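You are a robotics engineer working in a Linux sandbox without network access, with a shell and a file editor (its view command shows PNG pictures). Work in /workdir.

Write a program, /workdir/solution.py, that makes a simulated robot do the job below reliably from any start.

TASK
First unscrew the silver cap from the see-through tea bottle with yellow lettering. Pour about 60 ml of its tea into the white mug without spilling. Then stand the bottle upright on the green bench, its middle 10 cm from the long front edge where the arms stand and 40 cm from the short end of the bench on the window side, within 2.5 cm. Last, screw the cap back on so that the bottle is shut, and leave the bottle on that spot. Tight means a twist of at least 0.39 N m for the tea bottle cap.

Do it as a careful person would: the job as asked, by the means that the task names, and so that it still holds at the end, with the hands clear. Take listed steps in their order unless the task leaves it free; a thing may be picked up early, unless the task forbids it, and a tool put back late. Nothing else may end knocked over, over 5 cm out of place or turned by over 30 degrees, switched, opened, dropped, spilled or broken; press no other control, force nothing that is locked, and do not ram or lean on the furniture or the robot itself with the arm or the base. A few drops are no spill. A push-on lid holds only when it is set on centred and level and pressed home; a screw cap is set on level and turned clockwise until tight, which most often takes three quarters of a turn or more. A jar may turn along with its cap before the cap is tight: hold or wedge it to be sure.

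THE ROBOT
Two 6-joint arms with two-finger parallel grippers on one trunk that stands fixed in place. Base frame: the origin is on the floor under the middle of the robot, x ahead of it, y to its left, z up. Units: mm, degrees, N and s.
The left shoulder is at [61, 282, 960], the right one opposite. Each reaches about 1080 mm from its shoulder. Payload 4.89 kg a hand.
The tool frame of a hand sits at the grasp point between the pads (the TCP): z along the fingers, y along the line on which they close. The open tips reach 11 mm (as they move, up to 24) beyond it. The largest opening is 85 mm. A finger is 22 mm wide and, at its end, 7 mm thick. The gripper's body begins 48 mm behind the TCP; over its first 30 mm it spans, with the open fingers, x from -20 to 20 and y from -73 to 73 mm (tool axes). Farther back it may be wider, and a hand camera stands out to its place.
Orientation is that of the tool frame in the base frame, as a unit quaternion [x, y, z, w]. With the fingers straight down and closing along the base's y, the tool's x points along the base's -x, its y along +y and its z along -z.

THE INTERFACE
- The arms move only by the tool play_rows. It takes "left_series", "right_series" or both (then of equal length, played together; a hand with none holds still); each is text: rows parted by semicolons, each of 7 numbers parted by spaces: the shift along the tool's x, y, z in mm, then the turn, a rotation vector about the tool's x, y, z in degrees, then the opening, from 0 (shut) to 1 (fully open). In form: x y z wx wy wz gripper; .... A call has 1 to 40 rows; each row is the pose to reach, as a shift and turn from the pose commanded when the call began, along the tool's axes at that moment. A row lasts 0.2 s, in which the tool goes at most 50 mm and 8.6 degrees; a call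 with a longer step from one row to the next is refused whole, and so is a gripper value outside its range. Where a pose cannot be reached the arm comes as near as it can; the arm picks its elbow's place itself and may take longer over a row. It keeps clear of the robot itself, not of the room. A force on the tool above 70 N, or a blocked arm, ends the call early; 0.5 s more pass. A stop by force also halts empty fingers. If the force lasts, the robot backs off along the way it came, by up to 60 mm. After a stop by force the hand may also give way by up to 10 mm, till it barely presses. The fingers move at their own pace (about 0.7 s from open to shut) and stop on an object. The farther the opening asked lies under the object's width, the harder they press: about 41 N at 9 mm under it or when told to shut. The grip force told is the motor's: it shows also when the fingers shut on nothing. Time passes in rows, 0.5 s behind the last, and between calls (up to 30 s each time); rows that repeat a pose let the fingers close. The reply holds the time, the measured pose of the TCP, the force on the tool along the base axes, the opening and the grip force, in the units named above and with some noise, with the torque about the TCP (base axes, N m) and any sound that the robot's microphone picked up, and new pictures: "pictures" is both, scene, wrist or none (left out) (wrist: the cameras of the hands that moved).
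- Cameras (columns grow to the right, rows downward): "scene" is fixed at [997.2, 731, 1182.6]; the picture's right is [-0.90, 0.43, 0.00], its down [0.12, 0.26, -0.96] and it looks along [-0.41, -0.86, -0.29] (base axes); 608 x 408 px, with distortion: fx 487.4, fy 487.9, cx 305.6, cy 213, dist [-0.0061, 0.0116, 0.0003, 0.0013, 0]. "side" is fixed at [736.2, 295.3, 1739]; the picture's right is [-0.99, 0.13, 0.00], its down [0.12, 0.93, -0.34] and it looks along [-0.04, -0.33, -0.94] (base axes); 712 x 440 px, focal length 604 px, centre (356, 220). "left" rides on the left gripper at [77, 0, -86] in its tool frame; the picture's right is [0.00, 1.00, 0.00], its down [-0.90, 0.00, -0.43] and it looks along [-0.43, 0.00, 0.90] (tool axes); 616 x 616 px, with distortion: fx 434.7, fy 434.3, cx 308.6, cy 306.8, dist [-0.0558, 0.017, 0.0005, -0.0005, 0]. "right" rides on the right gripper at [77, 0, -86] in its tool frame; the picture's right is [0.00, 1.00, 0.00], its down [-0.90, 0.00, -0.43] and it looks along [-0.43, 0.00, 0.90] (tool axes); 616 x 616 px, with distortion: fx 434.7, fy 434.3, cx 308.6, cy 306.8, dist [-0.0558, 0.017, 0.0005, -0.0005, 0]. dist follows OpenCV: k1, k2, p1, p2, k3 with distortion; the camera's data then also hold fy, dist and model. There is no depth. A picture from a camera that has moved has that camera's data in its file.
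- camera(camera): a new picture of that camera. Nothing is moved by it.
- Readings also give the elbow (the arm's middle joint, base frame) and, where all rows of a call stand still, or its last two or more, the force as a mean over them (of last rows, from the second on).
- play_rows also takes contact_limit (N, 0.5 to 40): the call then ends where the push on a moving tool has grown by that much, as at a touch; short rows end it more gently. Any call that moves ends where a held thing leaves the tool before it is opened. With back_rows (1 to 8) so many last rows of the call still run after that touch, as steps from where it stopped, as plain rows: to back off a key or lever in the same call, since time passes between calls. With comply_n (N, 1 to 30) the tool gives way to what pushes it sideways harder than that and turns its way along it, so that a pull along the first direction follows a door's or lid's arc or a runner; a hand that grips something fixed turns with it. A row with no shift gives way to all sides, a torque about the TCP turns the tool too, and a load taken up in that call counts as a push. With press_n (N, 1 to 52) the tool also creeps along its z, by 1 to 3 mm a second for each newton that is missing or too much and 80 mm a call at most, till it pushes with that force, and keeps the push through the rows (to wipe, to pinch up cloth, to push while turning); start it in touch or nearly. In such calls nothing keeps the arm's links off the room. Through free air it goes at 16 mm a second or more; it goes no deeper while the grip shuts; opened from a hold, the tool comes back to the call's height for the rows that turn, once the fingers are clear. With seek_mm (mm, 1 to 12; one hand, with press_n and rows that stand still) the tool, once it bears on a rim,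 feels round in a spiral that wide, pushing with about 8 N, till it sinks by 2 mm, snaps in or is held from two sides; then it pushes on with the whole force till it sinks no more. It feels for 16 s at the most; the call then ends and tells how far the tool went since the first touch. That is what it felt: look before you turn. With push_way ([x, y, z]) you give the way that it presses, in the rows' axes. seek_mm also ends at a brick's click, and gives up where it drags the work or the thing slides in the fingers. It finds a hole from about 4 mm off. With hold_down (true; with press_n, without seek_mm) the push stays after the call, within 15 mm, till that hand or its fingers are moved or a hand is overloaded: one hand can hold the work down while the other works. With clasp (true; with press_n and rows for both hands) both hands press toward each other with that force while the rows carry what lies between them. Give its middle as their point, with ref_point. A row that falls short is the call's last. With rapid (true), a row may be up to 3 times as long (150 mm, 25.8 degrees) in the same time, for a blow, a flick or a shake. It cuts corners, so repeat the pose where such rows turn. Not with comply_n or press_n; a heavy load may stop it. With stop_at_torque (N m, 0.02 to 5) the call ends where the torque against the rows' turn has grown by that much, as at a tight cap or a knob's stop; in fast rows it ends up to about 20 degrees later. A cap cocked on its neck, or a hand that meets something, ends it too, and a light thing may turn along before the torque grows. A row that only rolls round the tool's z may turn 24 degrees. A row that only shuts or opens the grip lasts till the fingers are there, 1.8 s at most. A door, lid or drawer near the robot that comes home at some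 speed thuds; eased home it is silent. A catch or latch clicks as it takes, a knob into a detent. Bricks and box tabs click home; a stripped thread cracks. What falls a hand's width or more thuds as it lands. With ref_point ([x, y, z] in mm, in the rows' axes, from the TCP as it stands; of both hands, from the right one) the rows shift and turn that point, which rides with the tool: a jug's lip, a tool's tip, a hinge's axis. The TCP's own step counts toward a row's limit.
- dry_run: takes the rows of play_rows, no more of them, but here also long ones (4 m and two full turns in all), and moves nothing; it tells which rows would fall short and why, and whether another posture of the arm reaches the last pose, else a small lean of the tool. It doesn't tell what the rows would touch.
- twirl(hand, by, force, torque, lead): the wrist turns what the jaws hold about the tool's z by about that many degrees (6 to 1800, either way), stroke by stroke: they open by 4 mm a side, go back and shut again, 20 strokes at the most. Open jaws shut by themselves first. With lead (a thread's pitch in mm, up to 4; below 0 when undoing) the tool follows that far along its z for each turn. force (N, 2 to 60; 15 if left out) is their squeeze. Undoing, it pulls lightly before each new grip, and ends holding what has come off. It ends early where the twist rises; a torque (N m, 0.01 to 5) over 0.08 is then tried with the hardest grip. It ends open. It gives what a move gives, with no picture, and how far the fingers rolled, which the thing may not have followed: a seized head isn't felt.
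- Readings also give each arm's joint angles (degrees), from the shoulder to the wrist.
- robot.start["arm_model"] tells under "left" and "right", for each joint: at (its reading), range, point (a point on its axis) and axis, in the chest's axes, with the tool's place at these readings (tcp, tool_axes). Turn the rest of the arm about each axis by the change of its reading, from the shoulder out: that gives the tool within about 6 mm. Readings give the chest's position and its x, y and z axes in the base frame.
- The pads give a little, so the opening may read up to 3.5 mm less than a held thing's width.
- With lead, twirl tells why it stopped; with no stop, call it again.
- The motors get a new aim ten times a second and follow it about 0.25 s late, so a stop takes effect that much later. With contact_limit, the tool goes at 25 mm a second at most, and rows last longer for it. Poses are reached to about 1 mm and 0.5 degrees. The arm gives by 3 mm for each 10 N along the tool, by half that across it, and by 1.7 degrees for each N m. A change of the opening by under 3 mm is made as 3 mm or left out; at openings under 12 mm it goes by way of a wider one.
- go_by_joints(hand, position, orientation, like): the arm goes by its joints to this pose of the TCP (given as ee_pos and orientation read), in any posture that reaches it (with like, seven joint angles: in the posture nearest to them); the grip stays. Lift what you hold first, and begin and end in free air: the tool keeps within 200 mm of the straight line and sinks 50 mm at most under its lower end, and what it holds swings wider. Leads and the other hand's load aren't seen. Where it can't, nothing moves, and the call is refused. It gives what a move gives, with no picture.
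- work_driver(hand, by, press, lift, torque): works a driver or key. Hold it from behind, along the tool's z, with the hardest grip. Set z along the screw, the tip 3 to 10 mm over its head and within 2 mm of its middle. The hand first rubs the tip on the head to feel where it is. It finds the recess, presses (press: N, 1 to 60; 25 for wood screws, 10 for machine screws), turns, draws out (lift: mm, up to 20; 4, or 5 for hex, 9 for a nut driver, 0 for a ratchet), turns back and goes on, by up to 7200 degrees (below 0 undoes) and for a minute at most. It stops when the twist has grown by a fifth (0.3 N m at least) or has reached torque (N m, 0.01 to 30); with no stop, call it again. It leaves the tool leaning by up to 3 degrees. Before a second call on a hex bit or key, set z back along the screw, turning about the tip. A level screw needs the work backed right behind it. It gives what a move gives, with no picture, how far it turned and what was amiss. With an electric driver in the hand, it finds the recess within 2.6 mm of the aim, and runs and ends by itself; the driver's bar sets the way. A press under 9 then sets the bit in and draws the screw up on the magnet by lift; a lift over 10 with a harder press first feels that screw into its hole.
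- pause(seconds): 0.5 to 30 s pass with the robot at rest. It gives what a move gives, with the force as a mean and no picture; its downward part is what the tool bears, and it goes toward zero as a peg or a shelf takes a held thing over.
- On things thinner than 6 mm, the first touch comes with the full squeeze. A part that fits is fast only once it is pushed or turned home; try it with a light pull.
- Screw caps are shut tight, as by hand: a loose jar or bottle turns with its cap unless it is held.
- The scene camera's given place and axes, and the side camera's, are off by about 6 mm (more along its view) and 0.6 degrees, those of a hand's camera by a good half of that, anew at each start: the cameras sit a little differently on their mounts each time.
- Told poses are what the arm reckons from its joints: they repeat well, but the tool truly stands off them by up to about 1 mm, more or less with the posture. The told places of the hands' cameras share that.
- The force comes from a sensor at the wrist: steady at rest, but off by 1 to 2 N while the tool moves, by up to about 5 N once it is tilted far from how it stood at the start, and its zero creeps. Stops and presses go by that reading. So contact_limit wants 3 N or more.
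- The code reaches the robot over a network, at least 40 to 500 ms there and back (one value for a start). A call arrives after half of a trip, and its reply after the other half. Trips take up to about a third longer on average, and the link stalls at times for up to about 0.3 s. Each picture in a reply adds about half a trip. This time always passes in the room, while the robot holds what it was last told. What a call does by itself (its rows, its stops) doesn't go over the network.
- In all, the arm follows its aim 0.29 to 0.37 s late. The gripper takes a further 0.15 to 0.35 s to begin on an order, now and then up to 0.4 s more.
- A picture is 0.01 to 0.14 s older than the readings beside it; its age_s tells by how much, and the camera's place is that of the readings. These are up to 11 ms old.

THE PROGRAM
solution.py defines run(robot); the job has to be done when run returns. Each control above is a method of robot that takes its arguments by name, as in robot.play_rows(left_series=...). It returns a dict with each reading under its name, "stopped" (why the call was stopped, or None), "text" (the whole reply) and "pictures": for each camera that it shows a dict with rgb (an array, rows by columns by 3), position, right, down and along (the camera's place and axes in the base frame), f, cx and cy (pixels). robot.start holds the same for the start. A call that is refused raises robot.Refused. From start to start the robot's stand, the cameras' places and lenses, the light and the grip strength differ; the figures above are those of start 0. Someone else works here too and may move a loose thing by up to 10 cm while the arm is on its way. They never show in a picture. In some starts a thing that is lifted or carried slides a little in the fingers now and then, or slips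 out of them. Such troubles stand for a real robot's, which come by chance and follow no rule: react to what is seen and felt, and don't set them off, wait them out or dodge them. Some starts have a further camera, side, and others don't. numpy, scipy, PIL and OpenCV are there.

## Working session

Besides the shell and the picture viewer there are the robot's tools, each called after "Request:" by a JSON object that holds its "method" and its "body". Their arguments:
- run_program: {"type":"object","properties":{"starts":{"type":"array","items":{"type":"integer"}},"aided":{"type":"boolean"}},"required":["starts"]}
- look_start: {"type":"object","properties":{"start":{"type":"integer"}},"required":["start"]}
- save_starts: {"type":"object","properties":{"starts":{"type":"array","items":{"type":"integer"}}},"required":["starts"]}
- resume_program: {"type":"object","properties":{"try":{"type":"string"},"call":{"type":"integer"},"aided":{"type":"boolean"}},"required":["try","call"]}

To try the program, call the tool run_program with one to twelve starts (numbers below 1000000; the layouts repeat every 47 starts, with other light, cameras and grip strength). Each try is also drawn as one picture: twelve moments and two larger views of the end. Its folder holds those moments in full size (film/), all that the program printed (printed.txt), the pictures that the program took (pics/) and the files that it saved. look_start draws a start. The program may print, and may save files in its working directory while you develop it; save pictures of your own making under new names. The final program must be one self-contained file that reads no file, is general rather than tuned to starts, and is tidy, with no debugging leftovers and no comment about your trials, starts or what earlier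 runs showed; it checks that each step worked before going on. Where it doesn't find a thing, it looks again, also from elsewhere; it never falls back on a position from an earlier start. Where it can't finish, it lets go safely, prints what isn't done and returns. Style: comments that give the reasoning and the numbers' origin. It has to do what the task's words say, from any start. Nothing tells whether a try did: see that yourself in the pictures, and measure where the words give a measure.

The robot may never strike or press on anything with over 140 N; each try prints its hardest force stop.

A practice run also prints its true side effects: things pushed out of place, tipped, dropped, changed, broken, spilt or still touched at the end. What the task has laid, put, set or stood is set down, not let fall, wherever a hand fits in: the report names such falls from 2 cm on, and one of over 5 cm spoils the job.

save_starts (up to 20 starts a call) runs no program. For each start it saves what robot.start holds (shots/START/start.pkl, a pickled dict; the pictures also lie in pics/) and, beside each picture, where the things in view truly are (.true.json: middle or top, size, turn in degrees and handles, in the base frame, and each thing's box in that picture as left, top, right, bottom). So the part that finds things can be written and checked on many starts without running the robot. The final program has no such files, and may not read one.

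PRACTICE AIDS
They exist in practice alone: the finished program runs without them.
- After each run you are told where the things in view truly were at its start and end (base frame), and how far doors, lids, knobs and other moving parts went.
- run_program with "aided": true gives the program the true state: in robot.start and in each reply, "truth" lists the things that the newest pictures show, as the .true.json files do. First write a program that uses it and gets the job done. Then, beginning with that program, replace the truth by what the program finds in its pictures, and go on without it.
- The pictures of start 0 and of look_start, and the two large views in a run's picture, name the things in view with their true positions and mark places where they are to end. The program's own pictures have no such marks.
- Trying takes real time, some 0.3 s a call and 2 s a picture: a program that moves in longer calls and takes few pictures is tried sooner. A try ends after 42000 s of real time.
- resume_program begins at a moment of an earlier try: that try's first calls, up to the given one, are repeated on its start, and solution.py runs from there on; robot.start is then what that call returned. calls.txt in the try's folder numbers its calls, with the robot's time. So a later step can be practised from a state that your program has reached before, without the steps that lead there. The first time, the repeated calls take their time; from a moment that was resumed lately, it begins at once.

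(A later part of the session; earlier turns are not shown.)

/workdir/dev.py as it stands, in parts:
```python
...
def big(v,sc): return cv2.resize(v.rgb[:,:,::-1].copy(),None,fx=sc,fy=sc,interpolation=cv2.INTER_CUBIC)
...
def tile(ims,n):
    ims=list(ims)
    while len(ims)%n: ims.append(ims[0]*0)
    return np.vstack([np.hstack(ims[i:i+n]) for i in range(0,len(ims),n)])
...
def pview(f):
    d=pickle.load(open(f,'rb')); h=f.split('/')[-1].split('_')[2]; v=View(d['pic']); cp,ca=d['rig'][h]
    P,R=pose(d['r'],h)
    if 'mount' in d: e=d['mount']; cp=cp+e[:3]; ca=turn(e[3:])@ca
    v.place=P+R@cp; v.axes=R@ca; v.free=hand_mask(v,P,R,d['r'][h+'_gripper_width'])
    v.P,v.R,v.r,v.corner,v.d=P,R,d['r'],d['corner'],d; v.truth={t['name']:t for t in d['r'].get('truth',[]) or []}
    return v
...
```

```bash
cd /workdir && cat dbg.py xt.py x7.py x8.py mkx.py sm.sh build.sh dev.py; ls runs | tail -12
```

```text
# ===== practice only
import pickle as _pickle, time as _time, inspect as _inspect
np.set_printoptions(precision=1, suppress=True, linewidth=220)
class _Spy:
    def __init__(s, robot):
        s._r = robot; s.start = robot.start; s.Refused = robot.Refused; s.n = 0; s.truth = {}; s.last = robot.start; s.tag=''; s.inhand={}; s.calls=0
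        s._t(robot.start)
    def _t(s, r):
        j=_JOB[0]
        for t in r.get('truth', []) or []:
            if isinstance(t, dict):
                o = s.truth.get(t['name']); h={'tea bottle':'right','tea bottle cap':'left'}.get(t['name'])
                held = h and hasattr(j,'right') and (getattr(j,h).opening==0 or j.right.opening==0 and j.shape is SHUT_BOTTLE)
                if o and 'centre' in t and not held and np.linalg.norm(np.subtract(t['centre'], o['centre'])) > 4:
                    print('   !! moved', t['name'], o['centre'], t['centre'], 'tilt', t.get('tilt'), s.last['time_s'])
                s.truth[t['name']] = t
                if h and hasattr(j,'right') and h+'_ee_pos' in r:
                    if getattr(j,h).opening==0:
                        p=(np.array(t['centre'])-r[h+'_ee_pos'])@Rotation.from_quat(r[h+'_orientation']).as_matrix()
                        if h in s.inhand and np.linalg.norm(p-s.inhand[h])>3.5: print('   !! slid', t['name'], s.inhand[h], p, 'tilt', t.get('tilt'), 'z', r[h+'_ee_pos'][2], r['time_s'], 'call', s.calls); s.inhand[h]=p
                        s.inhand.setdefault(h,p)
                    else: s.inhand.pop(h,None)
    def __getattr__(s, name):
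        f = getattr(s._r, name)
        def g(**kw):
            r = f(**kw); s.calls+=1
            if name == 'dry_run': return r
            s._t(r); s.last = {**s.last, **r}
            if r.get('stopped'): print('   stop', s.last['time_s'], 'call', s.calls, r['stopped'][:130], s.last['left_ee_pos'] if 'left_series' in kw else s.last['right_ee_pos'])
            if 'sound' in r['text']: print('   SOUND', r['time_s'], [l for l in r['text'].split('\n') if 'sound' in l])
            if name == 'camera':
                s.n += 1; c = kw['camera']
                fn = [x.function for x in _inspect.stack(0)[1:5] if x.function not in ('look', 'g')][0]
                s.tag = 'p_%02d_%s_%s' % (s.n, c, fn); j=_JOB[0]
                _pickle.dump({'pic': r['pictures'][c], 'r': {k: v for k, v in s.last.items() if k not in ('pictures', 'arm_model')}, 'truth': s.truth,
                              'corner': j.corner, 'bench_axes': j.bench_axes, 'shape': _shape_name(j.shape), 'state': {k: getattr(j,k) for k in ('bottle','mug','cap','held_foot','held_axis','tea','first_tea','cap_spot','neck_offset','bottle_aloft','cap_aloft')},
                              'rig': {h: (getattr(j, h).camera_place, getattr(j, h).camera_axes) for h in ('left', 'right')}}, open(s.tag + '.pkl', 'wb'))
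            return r
        return g
_JOB = [None]
_init = Job.__init__
def _new_init(self, robot):
    _JOB[0] = self; _init(self, _Spy(robot))
Job.__init__ = _new_init
def _truth(name):
    t = _JOB[0].robot.truth.get(name)
    return None if t is None else (t['centre'], t.get('tilt'))
def _shape_name(shape): return [k for k, v in globals().items() if v is shape][0]
_fit_upright = fit_upright
def fit_upright(view, shape, *a, **k):
    r = _fit_upright(view, shape, *a, **k); n = _shape_name(shape)
    print('  ', _JOB[0].robot.tag, _JOB[0].robot.last['time_s'], n, r[0], 'q %.2f' % r[1], _truth({'MUG': 'mug', 'CAP': 'tea bottle cap'}.get(n, 'tea bottle')) or '')
    return r
_fit_held = fit_held
def fit_held(view, shape, foot, axis, tcp, tool, *a, **k):
    r = _fit_held(view, shape, foot, axis, tcp, tool, *a, **k); n = _shape_name(shape)
    t = _truth('tea bottle cap' if 'CAP' in n else 'tea bottle')
    print('  ', _JOB[0].robot.tag, _JOB[0].robot.last['time_s'], 'held', n, 'mid', r[0] + (9 if 'CAP' in n else 90) * r[1], 'axis', np.degrees(np.arcsin(r[1])), 'q %.2f' % r[2], t and ((t[0] - tcp) @ tool, t[1]) or '')
    return r
def _trace(name):
    f = getattr(Job, name)
    def g(self, *a, **k):
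        print('>', name, self.robot.last['time_s'], 'call', self.robot.calls, *[x for x in a if not callable(x)]); return f(self, *a, **k)
    setattr(Job, name, g)
for _n in ('get_ready move_bottle unscrew lay_cap pour_down_to lift_bottle stand_bottle fetch_cap seat_cap tighten let_go').split():
    if hasattr(Job, _n): _trace(_n)
def show(a, tag=''):
    print('    ', tag, a.hand, _JOB[0].robot.last['time_s'], a.tcp, 'F', a.reading('force'), 'T', a.readings[a.hand+'_torque'], 'w', a.reading('gripper_width'), a.reading('gripper_force'), 'q6', a.reading('joint angles')[6])
_tea = tea_in_bottle
def tea_in_bottle(*a):
    r = _tea(*a); print('   TEA', r); return r
_turn_cap = Job.turn_cap
_TW = []
def _tc(self, d):
    _turn_cap(self, d)
    if d > 0: show(self.left, 'unscrewed')
    else: _TW.append('%.0f:%.2f' % (self.left.reading('joint angles')[6], self.left.reading('torque')[2]))
Job.turn_cap = _tc
_rc = Job.release_cap
def _rc2(self):
    if _TW: print('   twist', ' '.join(_TW)); _TW.clear(); show(self.left)
    _rc(self)
Job.release_cap = _rc2
def once(cls, name, fn):
    """the first call of cls.name goes to fn(original, self, *args)"""
    f=getattr(cls,name)
    def g(self,*a,**k):
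        setattr(cls,name,f); print('### staged in',name); return fn(f,self,*a,**k)
    setattr(cls,name,g)
def stage_bottle_moved(d):
    def fn(f,j):
        j.hold_bottle(); old=j.bottle.copy(); j.lift_bottle(); j.stand_bottle(old+[*d,0]); j.bottle=old; f(j)
    once(Job,'open_bottle',fn)
def stage_cap_slips_on_neck():
    def fn(f,j):
        L=j.left; L.move(j.over(L.tcp,215)+[2,0,0],pace=5); L.grip(1); L.grip(0); raise Trouble('staged: cap slipped')
    once(Job,'lay_cap',fn)
def carry_with_left(j,src,dst,top,yaw=0):
    L=j.left; L.swing(j.over(src,280),yaw); L.move(j.over(src,top+40),pace=15); L.move(j.over(src,top),pace=4); L.grip(0); L.move(j.over(src,top+15),pace=4); L.move(j.over(dst,top+15),pace=8); L.feel(j.over(dst,top-5)); L.grip(1); L.move(j.over(dst,280),pace=10)
def stage_mug_moved(d):
    def fn(f,j):
        m=j.seek(MUG,'mug',((240,260),)); carry_with_left(j,m,m+[*d,0],75,-90); f(j)
    once(Job,'pour',fn)
def stage_mug_fake(d):
    def fn(f,j,t): j.mug=j.mug+[*d,0]; return f(j,t)
    once(Job,'pour_down_to',fn)
def stage_cap_moved_during_pour(d):
    f0=Job.pour_down_to
    def g(j,t):
        r=f0(j,t)
        if r:
            Job.pour_down_to=f0; old=j.cap.copy(); carry_with_left(j,old,j.goal+[*d,0],18,-100)
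        return r
    Job.pour_down_to=g
def stage_bottle_slips():
    def fn(f,j):
        j.stand_by(); j.bottle_aloft=True; R=j.right; R.move(R.tcp+20*UP,pace=6); R.grip(1); R.opening=0; R.follow([(R.tcp,R.tool)]*6); j.readings['right_gripper_width']=0.; raise Trouble('staged: bottle slipped')
    once(Job,'lift_bottle',fn)
def stage_cap_drops_near(d):
    def fn(f,j):
        L=j.left; p=j.over(j.goal+[*d,0],CAP_CARRY); L.move(p); L.move(j.over(p,140),pace=10); L.grip(1); L.grip(0); raise Trouble('staged: cap dropped')
    once(Job,'seat_cap',fn)
def once(cls, name, fn):
    """the first call of cls.name goes to fn(original, self, *args)"""
    f=getattr(cls,name)
    def g(self,*a,**k):
        setattr(cls,name,f); print('### staged in',name); return fn(f,self,*a,**k)
    setattr(cls,name,g)
def stage_bottle_moved(d):
    def fn(f,j):
        j.hold_bottle(); old=j.bottle.copy(); j.lift_bottle(); j.stand_bottle(old+[*d,0]); j.bottle=old; f(j)
    once(Job,'open_bottle',fn)
def stage_cap_slips_on_neck():
    def fn(f,j):
        L=j.left; L.move(j.over(L.tcp,215)+[2,0,0],pace=5); L.grip(1); L.grip(0); raise Trouble('staged: cap slipped')
    once(Job,'lay_cap',fn)
def carry_with_left(j,src,dst,top,yaw=0):
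    L=j.left; L.swing(j.over(src,280),yaw); L.move(j.over(src,top+40),pace=15); L.move(j.over(src,top),pace=4); L.grip(0); L.move(j.over(src,top+15),pace=4); L.move(j.over(dst,top+15),pace=8); L.feel(j.over(dst,top-5)); L.grip(1); L.move(j.over(dst,280),pace=10)
def stage_mug_moved(d):
    def fn(f,j):
        m=j.seek(MUG,'mug',((240,260),)); carry_with_left(j,m,m+[*d,0],75,-90); f(j)
    once(Job,'pour',fn)
def stage_mug_fake(d):
    def fn(f,j,t): j.mug=j.mug+[*d,0]; return f(j,t)
    once(Job,'pour_down_to',fn)
def stage_cap_moved_during_pour(d):
    f0=Job.pour_down_to
    def g(j,t):
        r=f0(j,t)
        if r:
            Job.pour_down_to=f0; old=j.cap.copy(); carry_with_left(j,old,j.goal+[*d,0],18,-100)
        return r
    Job.pour_down_to=g
def stage_bottle_slips():
    def fn(f,j):
        j.stand_by(); j.bottle_aloft=True; R=j.right; R.move(R.tcp+20*UP,pace=6); R.grip(1); R.opening=0; R.follow([(R.tcp,R.tool)]*6); j.readings['right_gripper_width']=0.; raise Trouble('staged: bottle slipped')
    once(Job,'lift_bottle',fn)
def stage_cap_drops_near(d):
    def fn(f,j):
        L=j.left; p=j.over(j.goal+[*d,0],CAP_CARRY); L.move(p); L.move(j.over(p,140),pace=10); L.grip(1); L.grip(0); raise Trouble('staged: cap dropped')
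    once(Job,'seat_cap',fn)
stage_bottle_moved((95,5)); stage_cap_slips_on_neck(); stage_cap_moved_during_pour((30,30)); stage_mug_fake((-40,60))
def once(cls, name, fn):
    """the first call of cls.name goes to fn(original, self, *args)"""
    f=getattr(cls,name)
    def g(self,*a,**k):
        setattr(cls,name,f); print('### staged in',name); return fn(f,self,*a,**k)
    setattr(cls,name,g)
def stage_bottle_moved(d):
    def fn(f,j):
        j.hold_bottle(); old=j.bottle.copy(); j.lift_bottle(); j.stand_bottle(old+[*d,0]); j.bottle=old; f(j)
    once(Job,'open_bottle',fn)
def stage_cap_slips_on_neck():
    def fn(f,j):
        L=j.left; L.move(j.over(L.tcp,215)+[2,0,0],pace=5); L.grip(1); L.grip(0); raise Trouble('staged: cap slipped')
    once(Job,'lay_cap',fn)
def carry_with_left(j,src,dst,top,yaw=0):
    L=j.left; L.swing(j.over(src,280),yaw); L.move(j.over(src,top+40),pace=15); L.move(j.over(src,top),pace=4); L.grip(0); L.move(j.over(src,top+15),pace=4); L.move(j.over(dst,top+15),pace=8); L.feel(j.over(dst,top-5)); L.grip(1); L.move(j.over(dst,280),pace=10)
def stage_mug_moved(d):
    def fn(f,j):
        m=j.seek(MUG,'mug',((240,260),)); carry_with_left(j,m,m+[*d,0],75,-90); f(j)
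    once(Job,'pour',fn)
def stage_mug_fake(d):
    def fn(f,j,t): j.mug=j.mug+[*d,0]; return f(j,t)
    once(Job,'pour_down_to',fn)
def stage_cap_moved_during_pour(d):
    f0=Job.pour_down_to
    def g(j,t):
        r=f0(j,t)
        if r:
            Job.pour_down_to=f0; old=j.cap.copy(); carry_with_left(j,old,j.goal+[*d,0],18,-100)
        return r
    Job.pour_down_to=g
def stage_bottle_slips():
    def fn(f,j):
        j.stand_by(); j.bottle_aloft=True; R=j.right; R.move(R.tcp+20*UP,pace=6); R.grip(1); R.opening=0; R.follow([(R.tcp,R.tool)]*6); j.readings['right_gripper_width']=0.; raise Trouble('staged: bottle slipped')
    once(Job,'lift_bottle',fn)
def stage_cap_drops_near(d):
    def fn(f,j):
        L=j.left; p=j.over(j.goal+[*d,0],CAP_CARRY); L.move(p); L.move(j.over(p,140),pace=10); L.grip(1); L.grip(0); raise Trouble('staged: cap dropped')
    once(Job,'seat_cap',fn)
stage_mug_moved((80,-55)); stage_bottle_slips(); stage_cap_drops_near((75,85))
# mkx.py PKL exp.py : builds solution.py = src + dbg + resumed(state of PKL) + exp
import sys,pickle,subprocess,numpy as np
d=pickle.load(open(sys.argv[1],'rb'))
def lit(x):
    if isinstance(x,np.ndarray): return 'np.array(%r)'%x.tolist()
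    if isinstance(x,tuple): return '('+','.join(lit(a) for a in x)+')'
    return repr(None if x is None else bool(x) if isinstance(x,(bool,np.bool_)) else float(x))
s='''
def resumed(robot, lo=1, ro=0):
    j=Job.__new__(Job); _JOB[0]=j
    st=dict(robot.start); f=Arm.__init__
    def ini(a,robot,hand,readings): a.robot,a.hand,a.readings=robot,hand,readings
    Arm.__init__=ini; Job.__init__(j,robot); Arm.__init__=f
    j.left.opening=lo; j.right.opening=ro
'''
for h in('left','right'): s+=f'    j.{h}.camera_place,j.{h}.camera_axes={lit(tuple(d["rig"][h]))}\n'
for k,v in {**d['state'],'corner':d['corner'],'bench_axes':d['bench_axes']}.items(): s+=f'    j.{k}={lit(v)}\n'
s+=f'    j.shape={d["shape"]}; j.goal=j.on_bench(*SPOT)\n    return j,j.left,j.right,j.robot\n'
open('_x.py','w').write(s+open(sys.argv[2]).read())
subprocess.run(['./build.sh','dbg','_x.py'],check=True)
#!/bin/bash
for d in runs/$1*; do echo "== $d"; grep -E "!!|Trouble|Poured|tight|stands|Done|Not done|SOUND|Error" $d/printed.txt | cut -c1-190; echo "   minq: $(grep -oE "(CAP|MUG|BOTTLE) .*q 0\.[0-6][0-9]" $d/printed.txt | grep -oE "^[A-Z]+|q 0\.[0-9]+" | tr '\n' ' ')  tea: $(grep TEA $d/printed.txt | cut -c8-11 | tr '\n' ' ')"; done
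#!/bin/bash
# build.sh            -> final ; build.sh dbg [exp.py] -> practice
cd /workdir
python3 - "$@" <<'PY'
import sys,glob
parts=[open(f).read().strip('\n') for f in sorted(glob.glob('src/*.py'))]
s=''
for p in parts:
    s+=('' if not s else '\n\n' if p.startswith('    ') else '\n\n\n')+p
s+='\n'
if len(sys.argv)>1: s+=open('dbg.py').read()
if len(sys.argv)>2: s+=open(sys.argv[2]).read()
open('solution.py','w').write(s)
compile(s,'solution.py','exec')
PY
import glob,pickle,json,sys
for _f in sorted(glob.glob('/workdir/src/[0-4]*.py')): exec(compile(open(_f).read(),_f,'exec'))
np.set_printoptions(precision=2,suppress=True,linewidth=200)
def start(s): return pickle.load(open(f'/workdir/shots/{s}/start.pkl','rb'))
def truth0(s):
    th={}
    for f in glob.glob(f'/workdir/shots/{s}/pics/*.true.json'):
        for t in json.load(open(f))['things']: th.setdefault(t['name'],t)
    return th
def load(f):
    d=pickle.load(open(f,'rb'));return d['pic'],d['r']
def pose(r,h): return np.array(r[h+'_ee_pos']),Rotation.from_quat(r[h+'_orientation']).as_matrix()
def big(v,sc): return cv2.resize(v.rgb[:,:,::-1].copy(),None,fx=sc,fy=sc,interpolation=cv2.INTER_CUBIC)
def dots(im,uv,sc,col=(0,0,255)):
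    for u,v in uv.reshape(-1,2): cv2.circle(im,(int(round((u+.5)*sc-.5)),int(round((v+.5)*sc-.5))),1,col,-1)
def tile(ims,n):
    ims=list(ims)
    while len(ims)%n: ims.append(ims[0]*0)
    return np.vstack([np.hstack(ims[i:i+n]) for i in range(0,len(ims),n)])
def hview(p,r,h,err):
    v=View(p);P,R=pose(r,h)
    v.place=v.place+R@err[:3]; v.axes=R@turn(err[3:])@R.T@v.axes
    v.free=hand_mask(v,P,R,r[h+'_gripper_width']); return v
def errs(s):
    st=start(s); return {h:mount_error(View(st['pictures'][h]),*pose(st,h))[0] for h in('left','right')}
def pview(f):
    d=pickle.load(open(f,'rb')); h=f.split('/')[-1].split('_')[2]; v=View(d['pic']); cp,ca=d['rig'][h]
    P,R=pose(d['r'],h)
    if 'mount' in d: e=d['mount']; cp=cp+e[:3]; ca=turn(e[3:])@ca
    v.place=P+R@cp; v.axes=R@ca; v.free=hand_mask(v,P,R,d['r'][h+'_gripper_width'])
    v.P,v.R,v.r,v.corner,v.d=P,R,d['r'],d['corner'],d; v.truth={t['name']:t for t in d['r'].get('truth',[]) or []}
    return v
def plot(x,ys,label='',w=600,h=150,step=5,yr=None):
    im=np.full((h,w,3),255,np.uint8); lo,hi=yr or (min(np.min(y) for y,_ in ys),max(np.max(y) for y,_ in ys))
    X=lambda a:((np.asarray(a)-x[0])/(x[-1]-x[0])*(w-1)); Y=lambda a:(h-12-(np.asarray(a)-lo)/(hi-lo+1e-9)*(h-16))
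    for t in np.arange(np.ceil(x[0]/step)*step,x[-1],step):
        cv2.line(im,(int(X(t)),0),(int(X(t)),h),(215,215,215),1); cv2.putText(im,'%g'%t,(int(X(t))+1,h-2),0,0.35,(0,0,0),1)
    for y,c in ys: cv2.polylines(im,[np.column_stack([X(x),Y(y)]).astype(np.int32)],False,c,1,cv2.LINE_AA)
    cv2.putText(im,f'{label} [{lo:.2f},{hi:.2f}]',(w-210,12),0,0.4,(0,0,0),1); cv2.rectangle(im,(0,0),(w-1,h-1),(0,0,0),1); return im
RGB=[(0,0,255),(0,160,0),(255,0,0)]
019_start0
020_start2
021_start2
022_start10
022_start11
022_start12
022_start7
022_start8
022_start9
023_start11
024_start11
025_start13
```

```bash
cd /workdir && grep -v "!! moved" runs/025_start13/printed.txt | cut -c1-200 | sed -n 40,110p; ls runs/025_start13 | head -120 | tr '\n' ' '
```

```text
   TEA 89.22248799901159
> unscrew 160.1 call 105
   p_28_left_grip_cap 169.2 CAP [679.5   0.1 923.5] q 0.99 ([680.0, 0.0, 934.0], 0)
   p_29_left_grip_cap 171.9 CAP [679.5   0.2 923.8] q 0.99 ([680.0, 0.0, 934.0], 0)
     unscrewed left 186.9 [680.    0.5 945.1] F [ 0.5 -0.1  0.1] T [0.0, 0.07, -0.05] w 77.1 39.7 q6 158.5
### staged in lay_cap
Trouble in trying to unscrew the cap: staged: cap slipped.
> let_go 198.7 call 122
Trouble in letting go: the left arm fell short (out of reach).
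### staged in open_bottle
> lift_bottle 204.3 call 124
> stand_bottle 213.1 call 127 [773.9   5.4 760.9]
   p_30_left_carry_over 219.7 held OPEN_BOTTLE mid [10.6  0.6  0.7] axis [86.3  0.2  3.7] q 0.76 (array([9.8, 1.5, 1.8]), 3)
   p_31_left_stand_bottle 225.9 held OPEN_BOTTLE mid [9.2 0.2 0.7] axis [86.5 -0.8  3.4] q 0.69 (array([9.7, 1.3, 0.9]), 0)
   p_32_left_stand_bottle 230.2 held OPEN_BOTTLE mid [9.2 0.1 1. ] axis [86.6 -0.8  3.3] q 0.75 (array([9.5, 1.5, 1.4]), 0)
   stop 234.1 call 138 stopped in row 14 (right hand): the force on the tool changed by as much as was asked; the commanded pose now lies on the row's li [773.5, 5.4, 840.7]
   p_33_left_stand_bottle 235.2 held OPEN_BOTTLE mid [10.9  0.   0.9] axis [86.9 -0.6  3.1] q 0.72 (array([9.2, 0.7, 1.9]), 0)
   p_34_right_approach_bottle 244.9 OPEN_BOTTLE [746.5  -4.9 761.2] q 0.44 ([775.0, 4.0, 850.0], 0)
   p_35_right_seek_bottle 249.4 OPEN_BOTTLE [775.3   8.6 758.6] q 0.72 ([775.0, 4.0, 850.0], 0)
   p_36_right_approach_bottle 252.9 OPEN_BOTTLE [773.8   5.5 760.9] q 0.82 ([775.0, 4.0, 850.0], 0)
   p_37_right_approach_bottle 255.6 OPEN_BOTTLE [774.6   5.5 760.5] q 0.84 ([775.0, 4.0, 850.0], 0)
   p_38_right_approach_bottle 259.0 OPEN_BOTTLE [773.    4.6 762.7] q 0.79 ([775.0, 4.0, 850.0], 0)
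   p_39_right_approach_bottle 262.3 OPEN_BOTTLE [774.1   5.2 761. ] q 0.79 ([775.0, 4.0, 850.0], 0)
   TEA 95.59552285608382
   TEA 92.82463813561763
   TEA 89.7766649431048
> unscrew 275.2 call 168
   p_41_left_grip_cap 284.2 CAP [781.2   2.1 943.4] q 0.75 ([777.0, 5.0, 942.0], 13)
   p_42_left_grip_cap 286.8 CAP [778.7   2.  940.3] q 0.64 ([777.0, 5.0, 942.0], 13)
   p_43_left_seek 293.5 CAP [ 934.5 -112.5  760.9] q 0.67 ([777.0, 5.0, 942.0], 13)
   p_44_left_seek 297.4 MUG [ 839.6 -151.1  760.7] q 0.91 ([840.0, -168.0, 807.0], 0)
> lift_bottle 297.4 call 182
   !! slid tea bottle [8.9 1.4 0.4] [ 1.2  1.1 -1.2] tilt 1 z 1000.8 304.3 call 185
### staged in pour_down_to
> pour_down_to 304.3 call 185 91.17617935756802
   p_45_left_check_aim 311.3 MUG [ 839.7 -150.4  760.5] q 0.89 ([840.0, -168.0, 807.0], 0)
   p_45_left_check_aim 311.3 held OPEN_BOTTLE mid [-0.2  0.1 -3.4] axis [89.4  0.3 -0.5] q 0.68 (array([ 1.4,  0.9, -1.6]), 1)
   !! slid tea bottle [ 1.2  1.1 -1.2] [-4.   1.  -2.7] tilt 1 z 1014.0 313.2 call 190
> pour_down_to 314.2 call 191 91.17617935756802
   p_46_left_check_aim 318.4 MUG [ 839.8 -149.7  761. ] q 0.95 ([840.0, -168.0, 807.0], 0)
   p_46_left_check_aim 318.4 held OPEN_BOTTLE mid [-3.9  0.4 -2.8] axis [88.8 -0.6 -1.1] q 0.60 (array([-4.9,  1.1, -2.5]), 1)
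   p_47_left_check_aim 328.4 MUG [ 839.7 -149.5  761.4] q 0.85 ([840.0, -168.0, 807.0], 0)
   p_47_left_check_aim 328.4 held OPEN_BOTTLE mid [ 4.5 -0.1 -3.1] axis [89.3 -0.1 -0.7] q 0.49 (array([-4.4, -0.6, -3. ]), 81)
   p_48_left_check_aim 331.4 MUG [ 839.3 -149.2  761.8] q 0.82 ([840.0, -168.0, 807.0], 0)
   p_48_left_check_aim 331.4 held OPEN_BOTTLE mid [ 4.2 -0.1 -2.2] axis [89.5  0.1 -0.5] q 0.60 (array([-4.8, -0.6, -2.2]), 81)
   p_49_left_check_aim 338.3 MUG [ 839.2 -149.2  761.7] q 0.81 ([840.0, -168.0, 807.0], 0)
   p_49_left_check_aim 338.3 held OPEN_BOTTLE mid [-22.5  -0.   -2.5] axis [88.7 -0.2 -1.2] q 0.63 (array([-4.9, -1.1, -2.4]), 86)
   p_50_left_check_aim 345.4 MUG [ 839.4 -149.4  761.1] q 0.69 ([840.0, -168.0, 807.0], 0)
   p_50_left_check_aim 345.4 held OPEN_BOTTLE mid [ 4.8 -0.1 -4.1] axis [87.7  0.2 -2.3] q 0.53 (array([-5.1, -0.7, -3.1]), 89)
   p_51_left_check_aim 348.5 MUG [ 839.4 -149.8  761. ] q 0.70 ([840.0, -168.0, 807.0], 0)
   p_51_left_check_aim 348.5 held OPEN_BOTTLE mid [-21.3  -0.3  -2.7] axis [88.5  0.3 -1.5] q 0.56 (array([-5.1, -0.2, -3.1]), 89)
Trouble in trying to pour the tea: the mug and the bottle aren't both seen.
> let_go 350.4 call 214
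> stand_bottle 364.2 call 218 [774.2   5.3 760.9]
   p_52_left_carry_over 373.0 CAP [ 935.5 -238.9  761.5] q 0.78 ([774.0, 4.0, 1116.0], 1)
   p_52_left_carry_over 373.0 held OPEN_BOTTLE mid [-1.6  0.3 -2.9] axis [87.8 -0.4 -2.2] q 0.75 (array([-4. ,  1.6, -2. ]), 1)
   p_53_left_stand_bottle 380.0 held OPEN_BOTTLE mid [-1.3  0.  -3. ] axis [87.6  0.1 -2.4] q 0.69 (array([-4.7,  1.4, -2.6]), 0)
   p_54_left_stand_bottle 384.5 held OPEN_BOTTLE mid [-3.4 -0.  -4.4] axis [86.3  0.1 -3.7] q 0.73 (array([-4.5,  1.3, -1.8]), 1)
   stop 387.9 call 229 stopped in row 12 (right hand): the force on the tool changed by as much as was asked; the commanded pose now lies on the row's li [777.7, 6.1, 854.9]
   p_55_left_stand_bottle 389.1 held OPEN_BOTTLE mid [-3.3  0.1 -2.8] axis [87.7 -0.3 -2.3] q 0.73 (array([-4.2,  1.5, -2.5]), 1)
   p_56_right_approach_bottle 398.3 OPEN_BOTTLE [768.8   2.5 764. ] q 0.69 ([774.0, 4.0, 850.0], 0)
   p_57_right_approach_bottle 400.9 OPEN_BOTTLE [775.6   6.1 759. ] q 0.75 ([774.0, 4.0, 850.0], 0)
   p_58_right_approach_bottle 404.6 OPEN_BOTTLE [774.2   5.3 760.3] q 0.74 ([774.0, 4.0, 850.0], 0)
   p_59_right_approach_bottle 407.9 OPEN_BOTTLE [773.4   5.3 761.3] q 0.72 ([774.0, 4.0, 850.0], 0)
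   TEA 95.3184343840372
   TEA 92.82463813561763
   TEA 87.55995716673183
   p_60_left_seek 419.6 MUG [ 840.3 -151.4  760.5] q 0.92 ([840.0, -168.0, 807.0], 0)
> lift_bottle 419.6 call 252
> pour_down_to 426.6 call 255 91.17617935756802
   p_61_left_check_aim 434.6 MUG [ 839.8 -150.1  761.1] q 0.96 ([840.0, -168.0, 807.0], 0)
calls.txt film film.png p_01_left_calibrate.pkl p_02_right_calibrate.pkl p_03_right_find_bench.pkl p_04_right_find_bench.pkl p_05_right_seek_bottle.pkl p_06_right_approach_bottle.pkl p_07_right_approach_bottle.pkl p_08_right_approach_bottle.pkl p_09_right_approach_bottle.pkl p_10_left_carry_over.pkl p_11_left_stand_bottle.pkl p_12_left_stand_bottle.pkl p_13_left_stand_bottle.pkl p_14_right_approach_bottle.pkl p_15_right_approach_bottle.pkl p_16_right_approach_bottle.pkl p_17_right_approach_bottle.pkl p_18_right_approach_bottle.pkl p_19_left_carry_over.pkl p_20_left_stand_bottle.pkl p_21_left_stand_bottle.pkl p_22_left_stand_bottle.pkl p_23_right_approach_bottle.pkl p_24_right_approach_bottle.pkl p_25_right_approach_bottle.pkl p_26_right_approach_bottle.pkl p_27_left_choose_cap_spot.pkl p_28_left_grip_cap.pkl p_29_left_grip_cap.pkl p_30_left_carry_over.pkl p_31_left_stand_bottle.pkl p_32_left_stand_bottle.pkl p_33_left_stand_bottle.pkl p_34_right_approach_bottle.pkl p_35_right_seek_bottle.pkl p_36_right_approach_bottle.pkl p_37_right_approach_bottle.pkl p_38_right_approach_bottle.pkl p_39_right_approach_bottle.pkl p_40_left_choose_cap_spot.pkl p_41_left_grip_cap.pkl p_42_left_grip_cap.pkl p_43_left_seek.pkl p_44_left_seek.pkl p_45_left_check_aim.pkl p_46_left_check_aim.pkl p_47_left_check_aim.pkl p_48_left_check_aim.pkl p_49_left_check_aim.pkl p_50_left_check_aim.pkl p_51_left_check_aim.pkl p_52_left_carry_over.pkl p_53_left_stand_bottle.pkl p_54_left_stand_bottle.pkl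 p_55_left_stand_bottle.pkl p_56_right_approach_bottle.pkl p_57_right_approach_bottle.pkl p_58_right_approach_bottle.pkl p_59_right_approach_bottle.pkl p_60_left_seek.pkl p_61_left_check_aim.pkl p_62_left_check_aim.pkl p_63_left_check_aim.pkl p_64_left_check_aim.pkl p_65_left_check_aim.pkl p_66_left_carry_over.pkl p_67_left_stand_bottle.pkl p_68_left_stand_bottle.pkl p_69_left_stand_bottle.pkl p_70_right_approach_bottle.pkl p_71_right_approach_bottle.pkl p_72_right_approach_bottle.pkl p_73_right_approach_bottle.pkl p_74_left_seek.pkl p_75_left_check_aim.pkl p_76_left_check_aim.pkl p_77_left_check_aim.pkl p_78_left_check_aim.pkl p_79_left_check_aim.pkl p_80_left_carry_over.pkl p_81_left_stand_bottle.pkl p_82_left_stand_bottle.pkl p_83_left_stand_bottle.pkl p_84_right_approach_bottle.pkl p_85_right_approach_bottle.pkl p_86_right_approach_bottle.pkl p_87_right_approach_bottle.pkl p_88_left_seek.pkl p_89_left_check_aim.pkl p_90_left_check_aim.pkl p_91_left_check_aim.pkl p_92_left_check_aim.pkl p_93_left_check_aim.pkl p_94_left_check_aim.pkl p_95_left_carry_over.pkl p_96_left_stand_bottle.pkl p_97_left_stand_bottle.pkl p_98_left_stand_bottle.pkl pics printed.txt solution.py 
```

```bash
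cd /workdir && cat > m1.py <<'E'
from dev import *
fs=[glob.glob(f'runs/025_start13/p_{n}_*')[0] for n in (41,42,43,52,66,80)]
ims=[]
for f in fs:
    v=pview(f); im=big(v,1); cv2.putText(im,f.split('/')[-1],(5,15),0,0.5,(0,0,255),1); ims.append(im)
cv2.imwrite('v/m.png',tile(ims,3))
E
python3 m1.py
```

```text
(no output)
```

View /workdir/v/m.png

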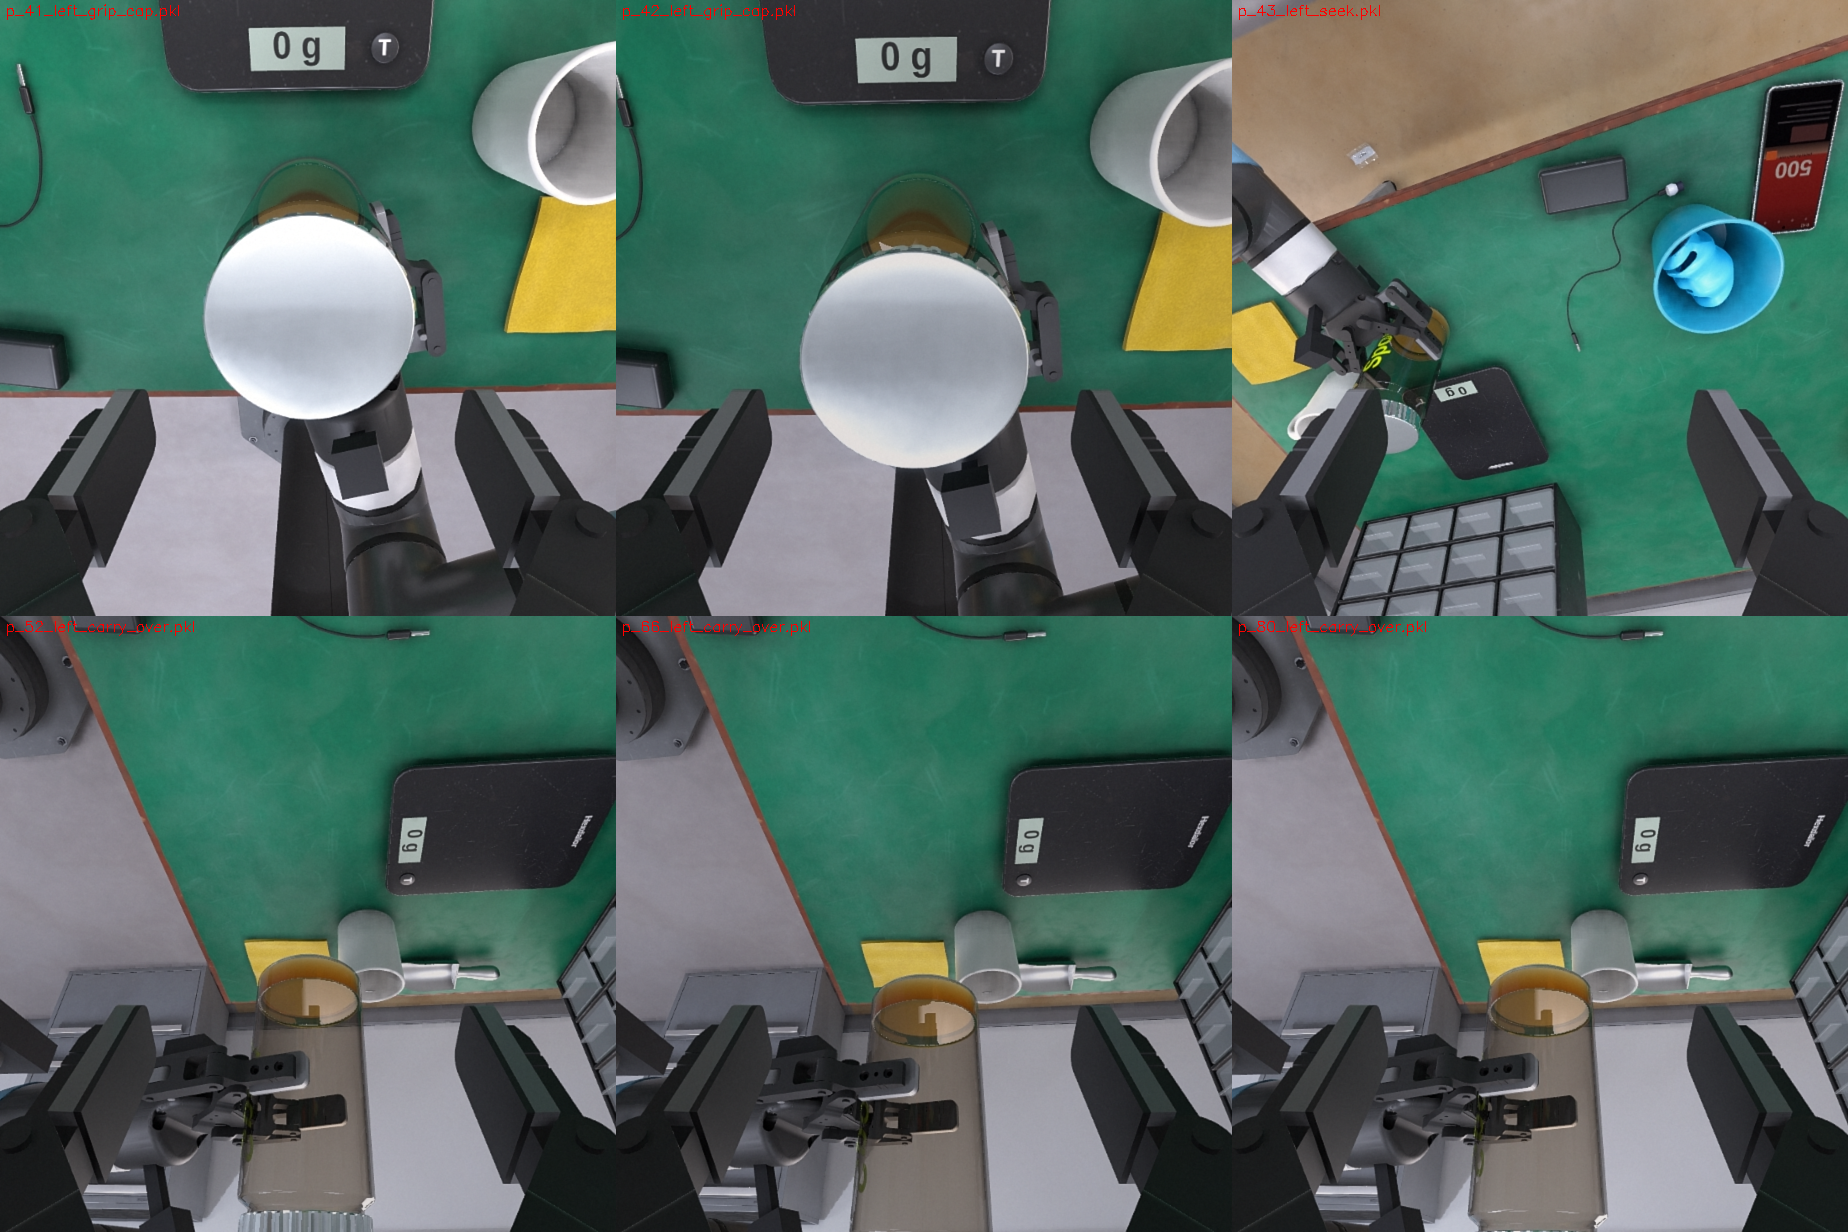

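```bash
cd /workdir && sed -n 117,130p runs/025_start13/calls.txt | cut -c1-420; grep -n "" runs/025_start13/printed.txt | sed -n 44,56p | cut -c1-200; ls runs/025_start13/pics | head; ls runs/025_start13/film
```

```text
117 186.9 s play_rows
118 189.7 s play_rows
119 191.7 s play_rows
120 193.3 s play_rows
121 195.7 s play_rows
122 198.7 s play_rows
123 202.5 s play_rows
124 204.3 s play_rows
125 208.7 s play_rows
126 210.5 s play_rows
127 213.1 s play_rows
128 216.7 s play_rows
129 218.6 s play_rows
130 219.7 s pause
44:     unscrewed left 186.9 [680.    0.5 945.1] F [ 0.5 -0.1  0.1] T [0.0, 0.07, -0.05] w 77.1 39.7 q6 158.5
45:### staged in lay_cap
46:   !! moved tea bottle cap [682.0, 1.0, 968.0] [684.0, 1.0, 943.0] tilt 17 193.3
47:Trouble in trying to unscrew the cap: staged: cap slipped.
48:> let_go 198.7 call 122
49:   !! moved tea bottle cap [697.0, 13.0, 945.0] [687.0, 2.0, 944.0] tilt 16 198.7
50:Trouble in letting go: the left arm fell short (out of reach).
51:### staged in open_bottle
52:> lift_bottle 204.3 call 124
53:   !! moved tea bottle cap [687.0, 2.0, 944.0] [688.0, 3.0, 973.0] tilt 17 208.7
54:   !! moved tea bottle cap [688.0, 3.0, 973.0] [688.0, 3.0, 1102.0] tilt 17 210.5
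55:> stand_bottle 213.1 call 127 [773.9   5.4 760.9]
56:   !! moved tea bottle cap [688.0, 3.0, 1102.0] [783.0, 7.0, 1102.0] tilt 17 216.7
000_left.json
000_left.png
000_right.json
000_right.png
000_scene.json
000_scene.png
000_side.json
000_side.png
002_left.json
002_left.png
00_0s.png
01_24s.png
02_63s.png
03_87s.png
04_128s.png
05_166s.png
06_238s.png
07_300s.png
08_413s.png
09_511s.png
10_674s.png
11_739s.png
```

```bash
cd /workdir && cat b2.py; grep -hE "check_aim.*held" runs/022_*/printed.txt | cut -c1-150; grep -hE "check_aim.*MUG" runs/022_*/printed.txt | cut -c1-100 | awk '{print $(NF-4)}' | tr '\n' ' '
```

```text
# benchmark of the left camera's held-bottle fit
from dev import *
import multiprocessing as mp
FILES=sorted(f for f in glob.glob('runs/0*/p_*left_stand_bottle.pkl')+glob.glob('runs/0*/p_*left_check_aim.pkl') if f>='runs/018')
MASK=[True]
def one(f):
    v=pview(f); P,R=pose(v.r,'right')
    if 'tea bottle' not in v.truth or v.r['right_gripper_width']<70: return None
    if MASK[0]: v.free=v.free*hand_mask(v,P,R,v.r['right_gripper_width'])
    foot,a,q=fit_held(v,globals()[v.d['shape']],np.array([-105.,0,0]),np.array([1.,0,0]),P,R,(36,3),(9,3),(24,3))
    t=(np.array(v.truth['tea bottle']['centre'])-P)@R
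    return f,foot+90*a-t,np.degrees(np.arcsin(a)),q,t,v.truth['tea bottle']['tilt'],np.degrees(np.arccos((R@a)[2])),v.truth['tea bottle']['centre'][2]
def bench(verbose=False):
    with mp.Pool(2) as p: R=[r for r in p.map(one,FILES) if r]
    for f,e,a,q,t,tl,tf,z in R:
        if verbose or np.abs(e).max()>4 or q<0.62: print(f[5:].replace('_left',''),e,a[1:],'%.2f'%q,'true',t,tl,'%.1f'%tf,z)
    for k in ('stand','aim'):
        E=np.array([r[1] for r in R if k in r[0]]); Q=[r[3] for r in R if k in r[0]]
        print(k,len(E),'mean',E.mean(0),'sd',E.std(0),'max',np.abs(E).max(0),'q %.2f min %.2f'%(np.mean(Q),min(Q)))
if __name__=='__main__': bench(True)
   p_14_left_check_aim 115.1 held OPEN_BOTTLE mid [9.1 0.4 2.5] axis [89.8  0.1  0.1] q 0.73 (array([ 9.3, -2.4,  2. ]), 0)
   p_15_left_check_aim 124.9 held OPEN_BOTTLE mid [13.2 -0.3  1.4] axis [89.6 -0.4 -0.1] q 0.79 (array([11.5, -1.5,  1.9]), 82)
   p_16_left_check_aim 131.0 held OPEN_BOTTLE mid [13.  -0.2  1.5] axis [89.6 -0.4 -0.1] q 0.81 (array([11.8, -0.2,  1.8]), 86)
   p_17_left_check_aim 136.8 held OPEN_BOTTLE mid [12.5 -0.1  1.3] axis [89.5 -0.5 -0.2] q 0.83 (array([12.3, -0.8,  1.8]), 90)
   p_14_left_check_aim 115.6 held OPEN_BOTTLE mid [ 9.5  0.5 -0.2] axis [89.8 -0.   0.2] q 0.73 (array([ 9.1, -0.2, -0.2]), 0)
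   p_15_left_check_aim 125.3 held OPEN_BOTTLE mid [ 9.6 -0.1 -0.5] axis [89.9 -0.1 -0.1] q 0.73 (array([ 9. ,  0.4, -0.4]), 80)
   p_16_left_check_aim 131.5 held OPEN_BOTTLE mid [10.8 -0.3 -0.7] axis [89.6 -0.4 -0. ] q 0.80 (array([ 9.5, -0.2, -0.3]), 85)
   p_17_left_check_aim 137.1 held OPEN_BOTTLE mid [10.1 -0.2 -0.4] axis [89.5 -0.5  0.1] q 0.81 (array([ 9.4, -0.1,  0.1]), 88)
   p_14_left_check_aim 112.6 held OPEN_BOTTLE mid [8.9 0.5 0.2] axis [89.9  0.1  0.1] q 0.71 (array([8.5, 0.1, 0.3]), 0)
   p_15_left_check_aim 122.0 held OPEN_BOTTLE mid [14.2 -0.2  0.6] axis [89.9 -0.1 -0.1] q 0.75 (array([8.2, 0.2, 0.5]), 80)
   p_16_left_check_aim 127.9 held OPEN_BOTTLE mid [ 9.2 -0.2  0.2] axis [89.6 -0.2  0.3] q 0.76 (array([ 8.1, -0. ,  0.6]), 84)
   p_17_left_check_aim 133.5 held OPEN_BOTTLE mid [ 9.7 -0.1  0.2] axis [89.8 -0.2  0.1] q 0.82 (array([8.1, 0.1, 0. ]), 88)
   p_14_left_check_aim 114.7 held OPEN_BOTTLE mid [14.8  0.5 -1.2] axis [89.2 -0.2  0.8] q 0.71 (array([12.4,  0.2,  1. ]), 0)
   p_15_left_check_aim 124.5 held OPEN_BOTTLE mid [ 8.2 -0.1  1.4] axis [89.5 -0.   0.5] q 0.80 (array([11.9,  0.3,  1.1]), 80)
   p_16_left_check_aim 130.9 held OPEN_BOTTLE mid [ 9.2 -0.2  0.8] axis [89.8 -0.2  0. ] q 0.82 (array([12.2,  0.3,  0.5]), 84)
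   p_17_left_check_aim 136.5 held OPEN_BOTTLE mid [ 9.4 -0.2  0.5] axis [89.5 -0.5  0.1] q 0.83 (array([11.5,  0.1,  0.9]), 87)
   p_14_left_check_aim 111.2 held OPEN_BOTTLE mid [12.9  0.3  0.1] axis [89.4 -0.1  0.6] q 0.64 (array([11.8, -0.2,  1.9]), 0)
   p_15_left_check_aim 120.8 held OPEN_BOTTLE mid [13.  -0.1  1. ] axis [89.5 -0.3 -0.4] q 0.77 (array([11.6, -0.7,  0.9]), 81)
   p_16_left_check_aim 126.7 held OPEN_BOTTLE mid [11.  -0.1  1.3] axis [89.7 -0.3 -0.1] q 0.79 (array([11.5, -0.3,  1.3]), 85)
   p_17_left_check_aim 132.2 held OPEN_BOTTLE mid [10.9 -0.1  1.3] axis [89.4 -0.6 -0.1] q 0.82 (array([12.3, -0.2,  1.4]), 89)
   p_14_left_check_aim 126.7 held OPEN_BOTTLE mid [8.3 0.4 1. ] axis [89.5  0.3  0.4] q 0.72 (array([ 8.9, -0.5,  0.5]), 0)
   p_15_left_check_aim 137.2 held OPEN_BOTTLE mid [16.9 -0.2 -0.5] axis [89.5 -0.3  0.4] q 0.73 (array([ 9.4, -0.1,  1. ]), 81)
   p_16_left_check_aim 144.5 held OPEN_BOTTLE mid [13.6 -0.2 -0.3] axis [89.7 -0.2  0.3] q 0.78 (array([10. , -0.4,  0.7]), 86)
   p_17_left_check_aim 150.8 held OPEN_BOTTLE mid [12.4 -0.3 -0.1] axis [89.4 -0.2  0.5] q 0.78 (array([ 9.8, -0.6,  0.6]), 88)
0.88 0.96 0.98 0.94 0.95 0.95 0.96 0.95 0.91 0.96 0.95 0.96 0.94 0.95 0.96 0.98 0.91 0.93 0.91 0.93 0.88 0.96 0.96 0.92 
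```

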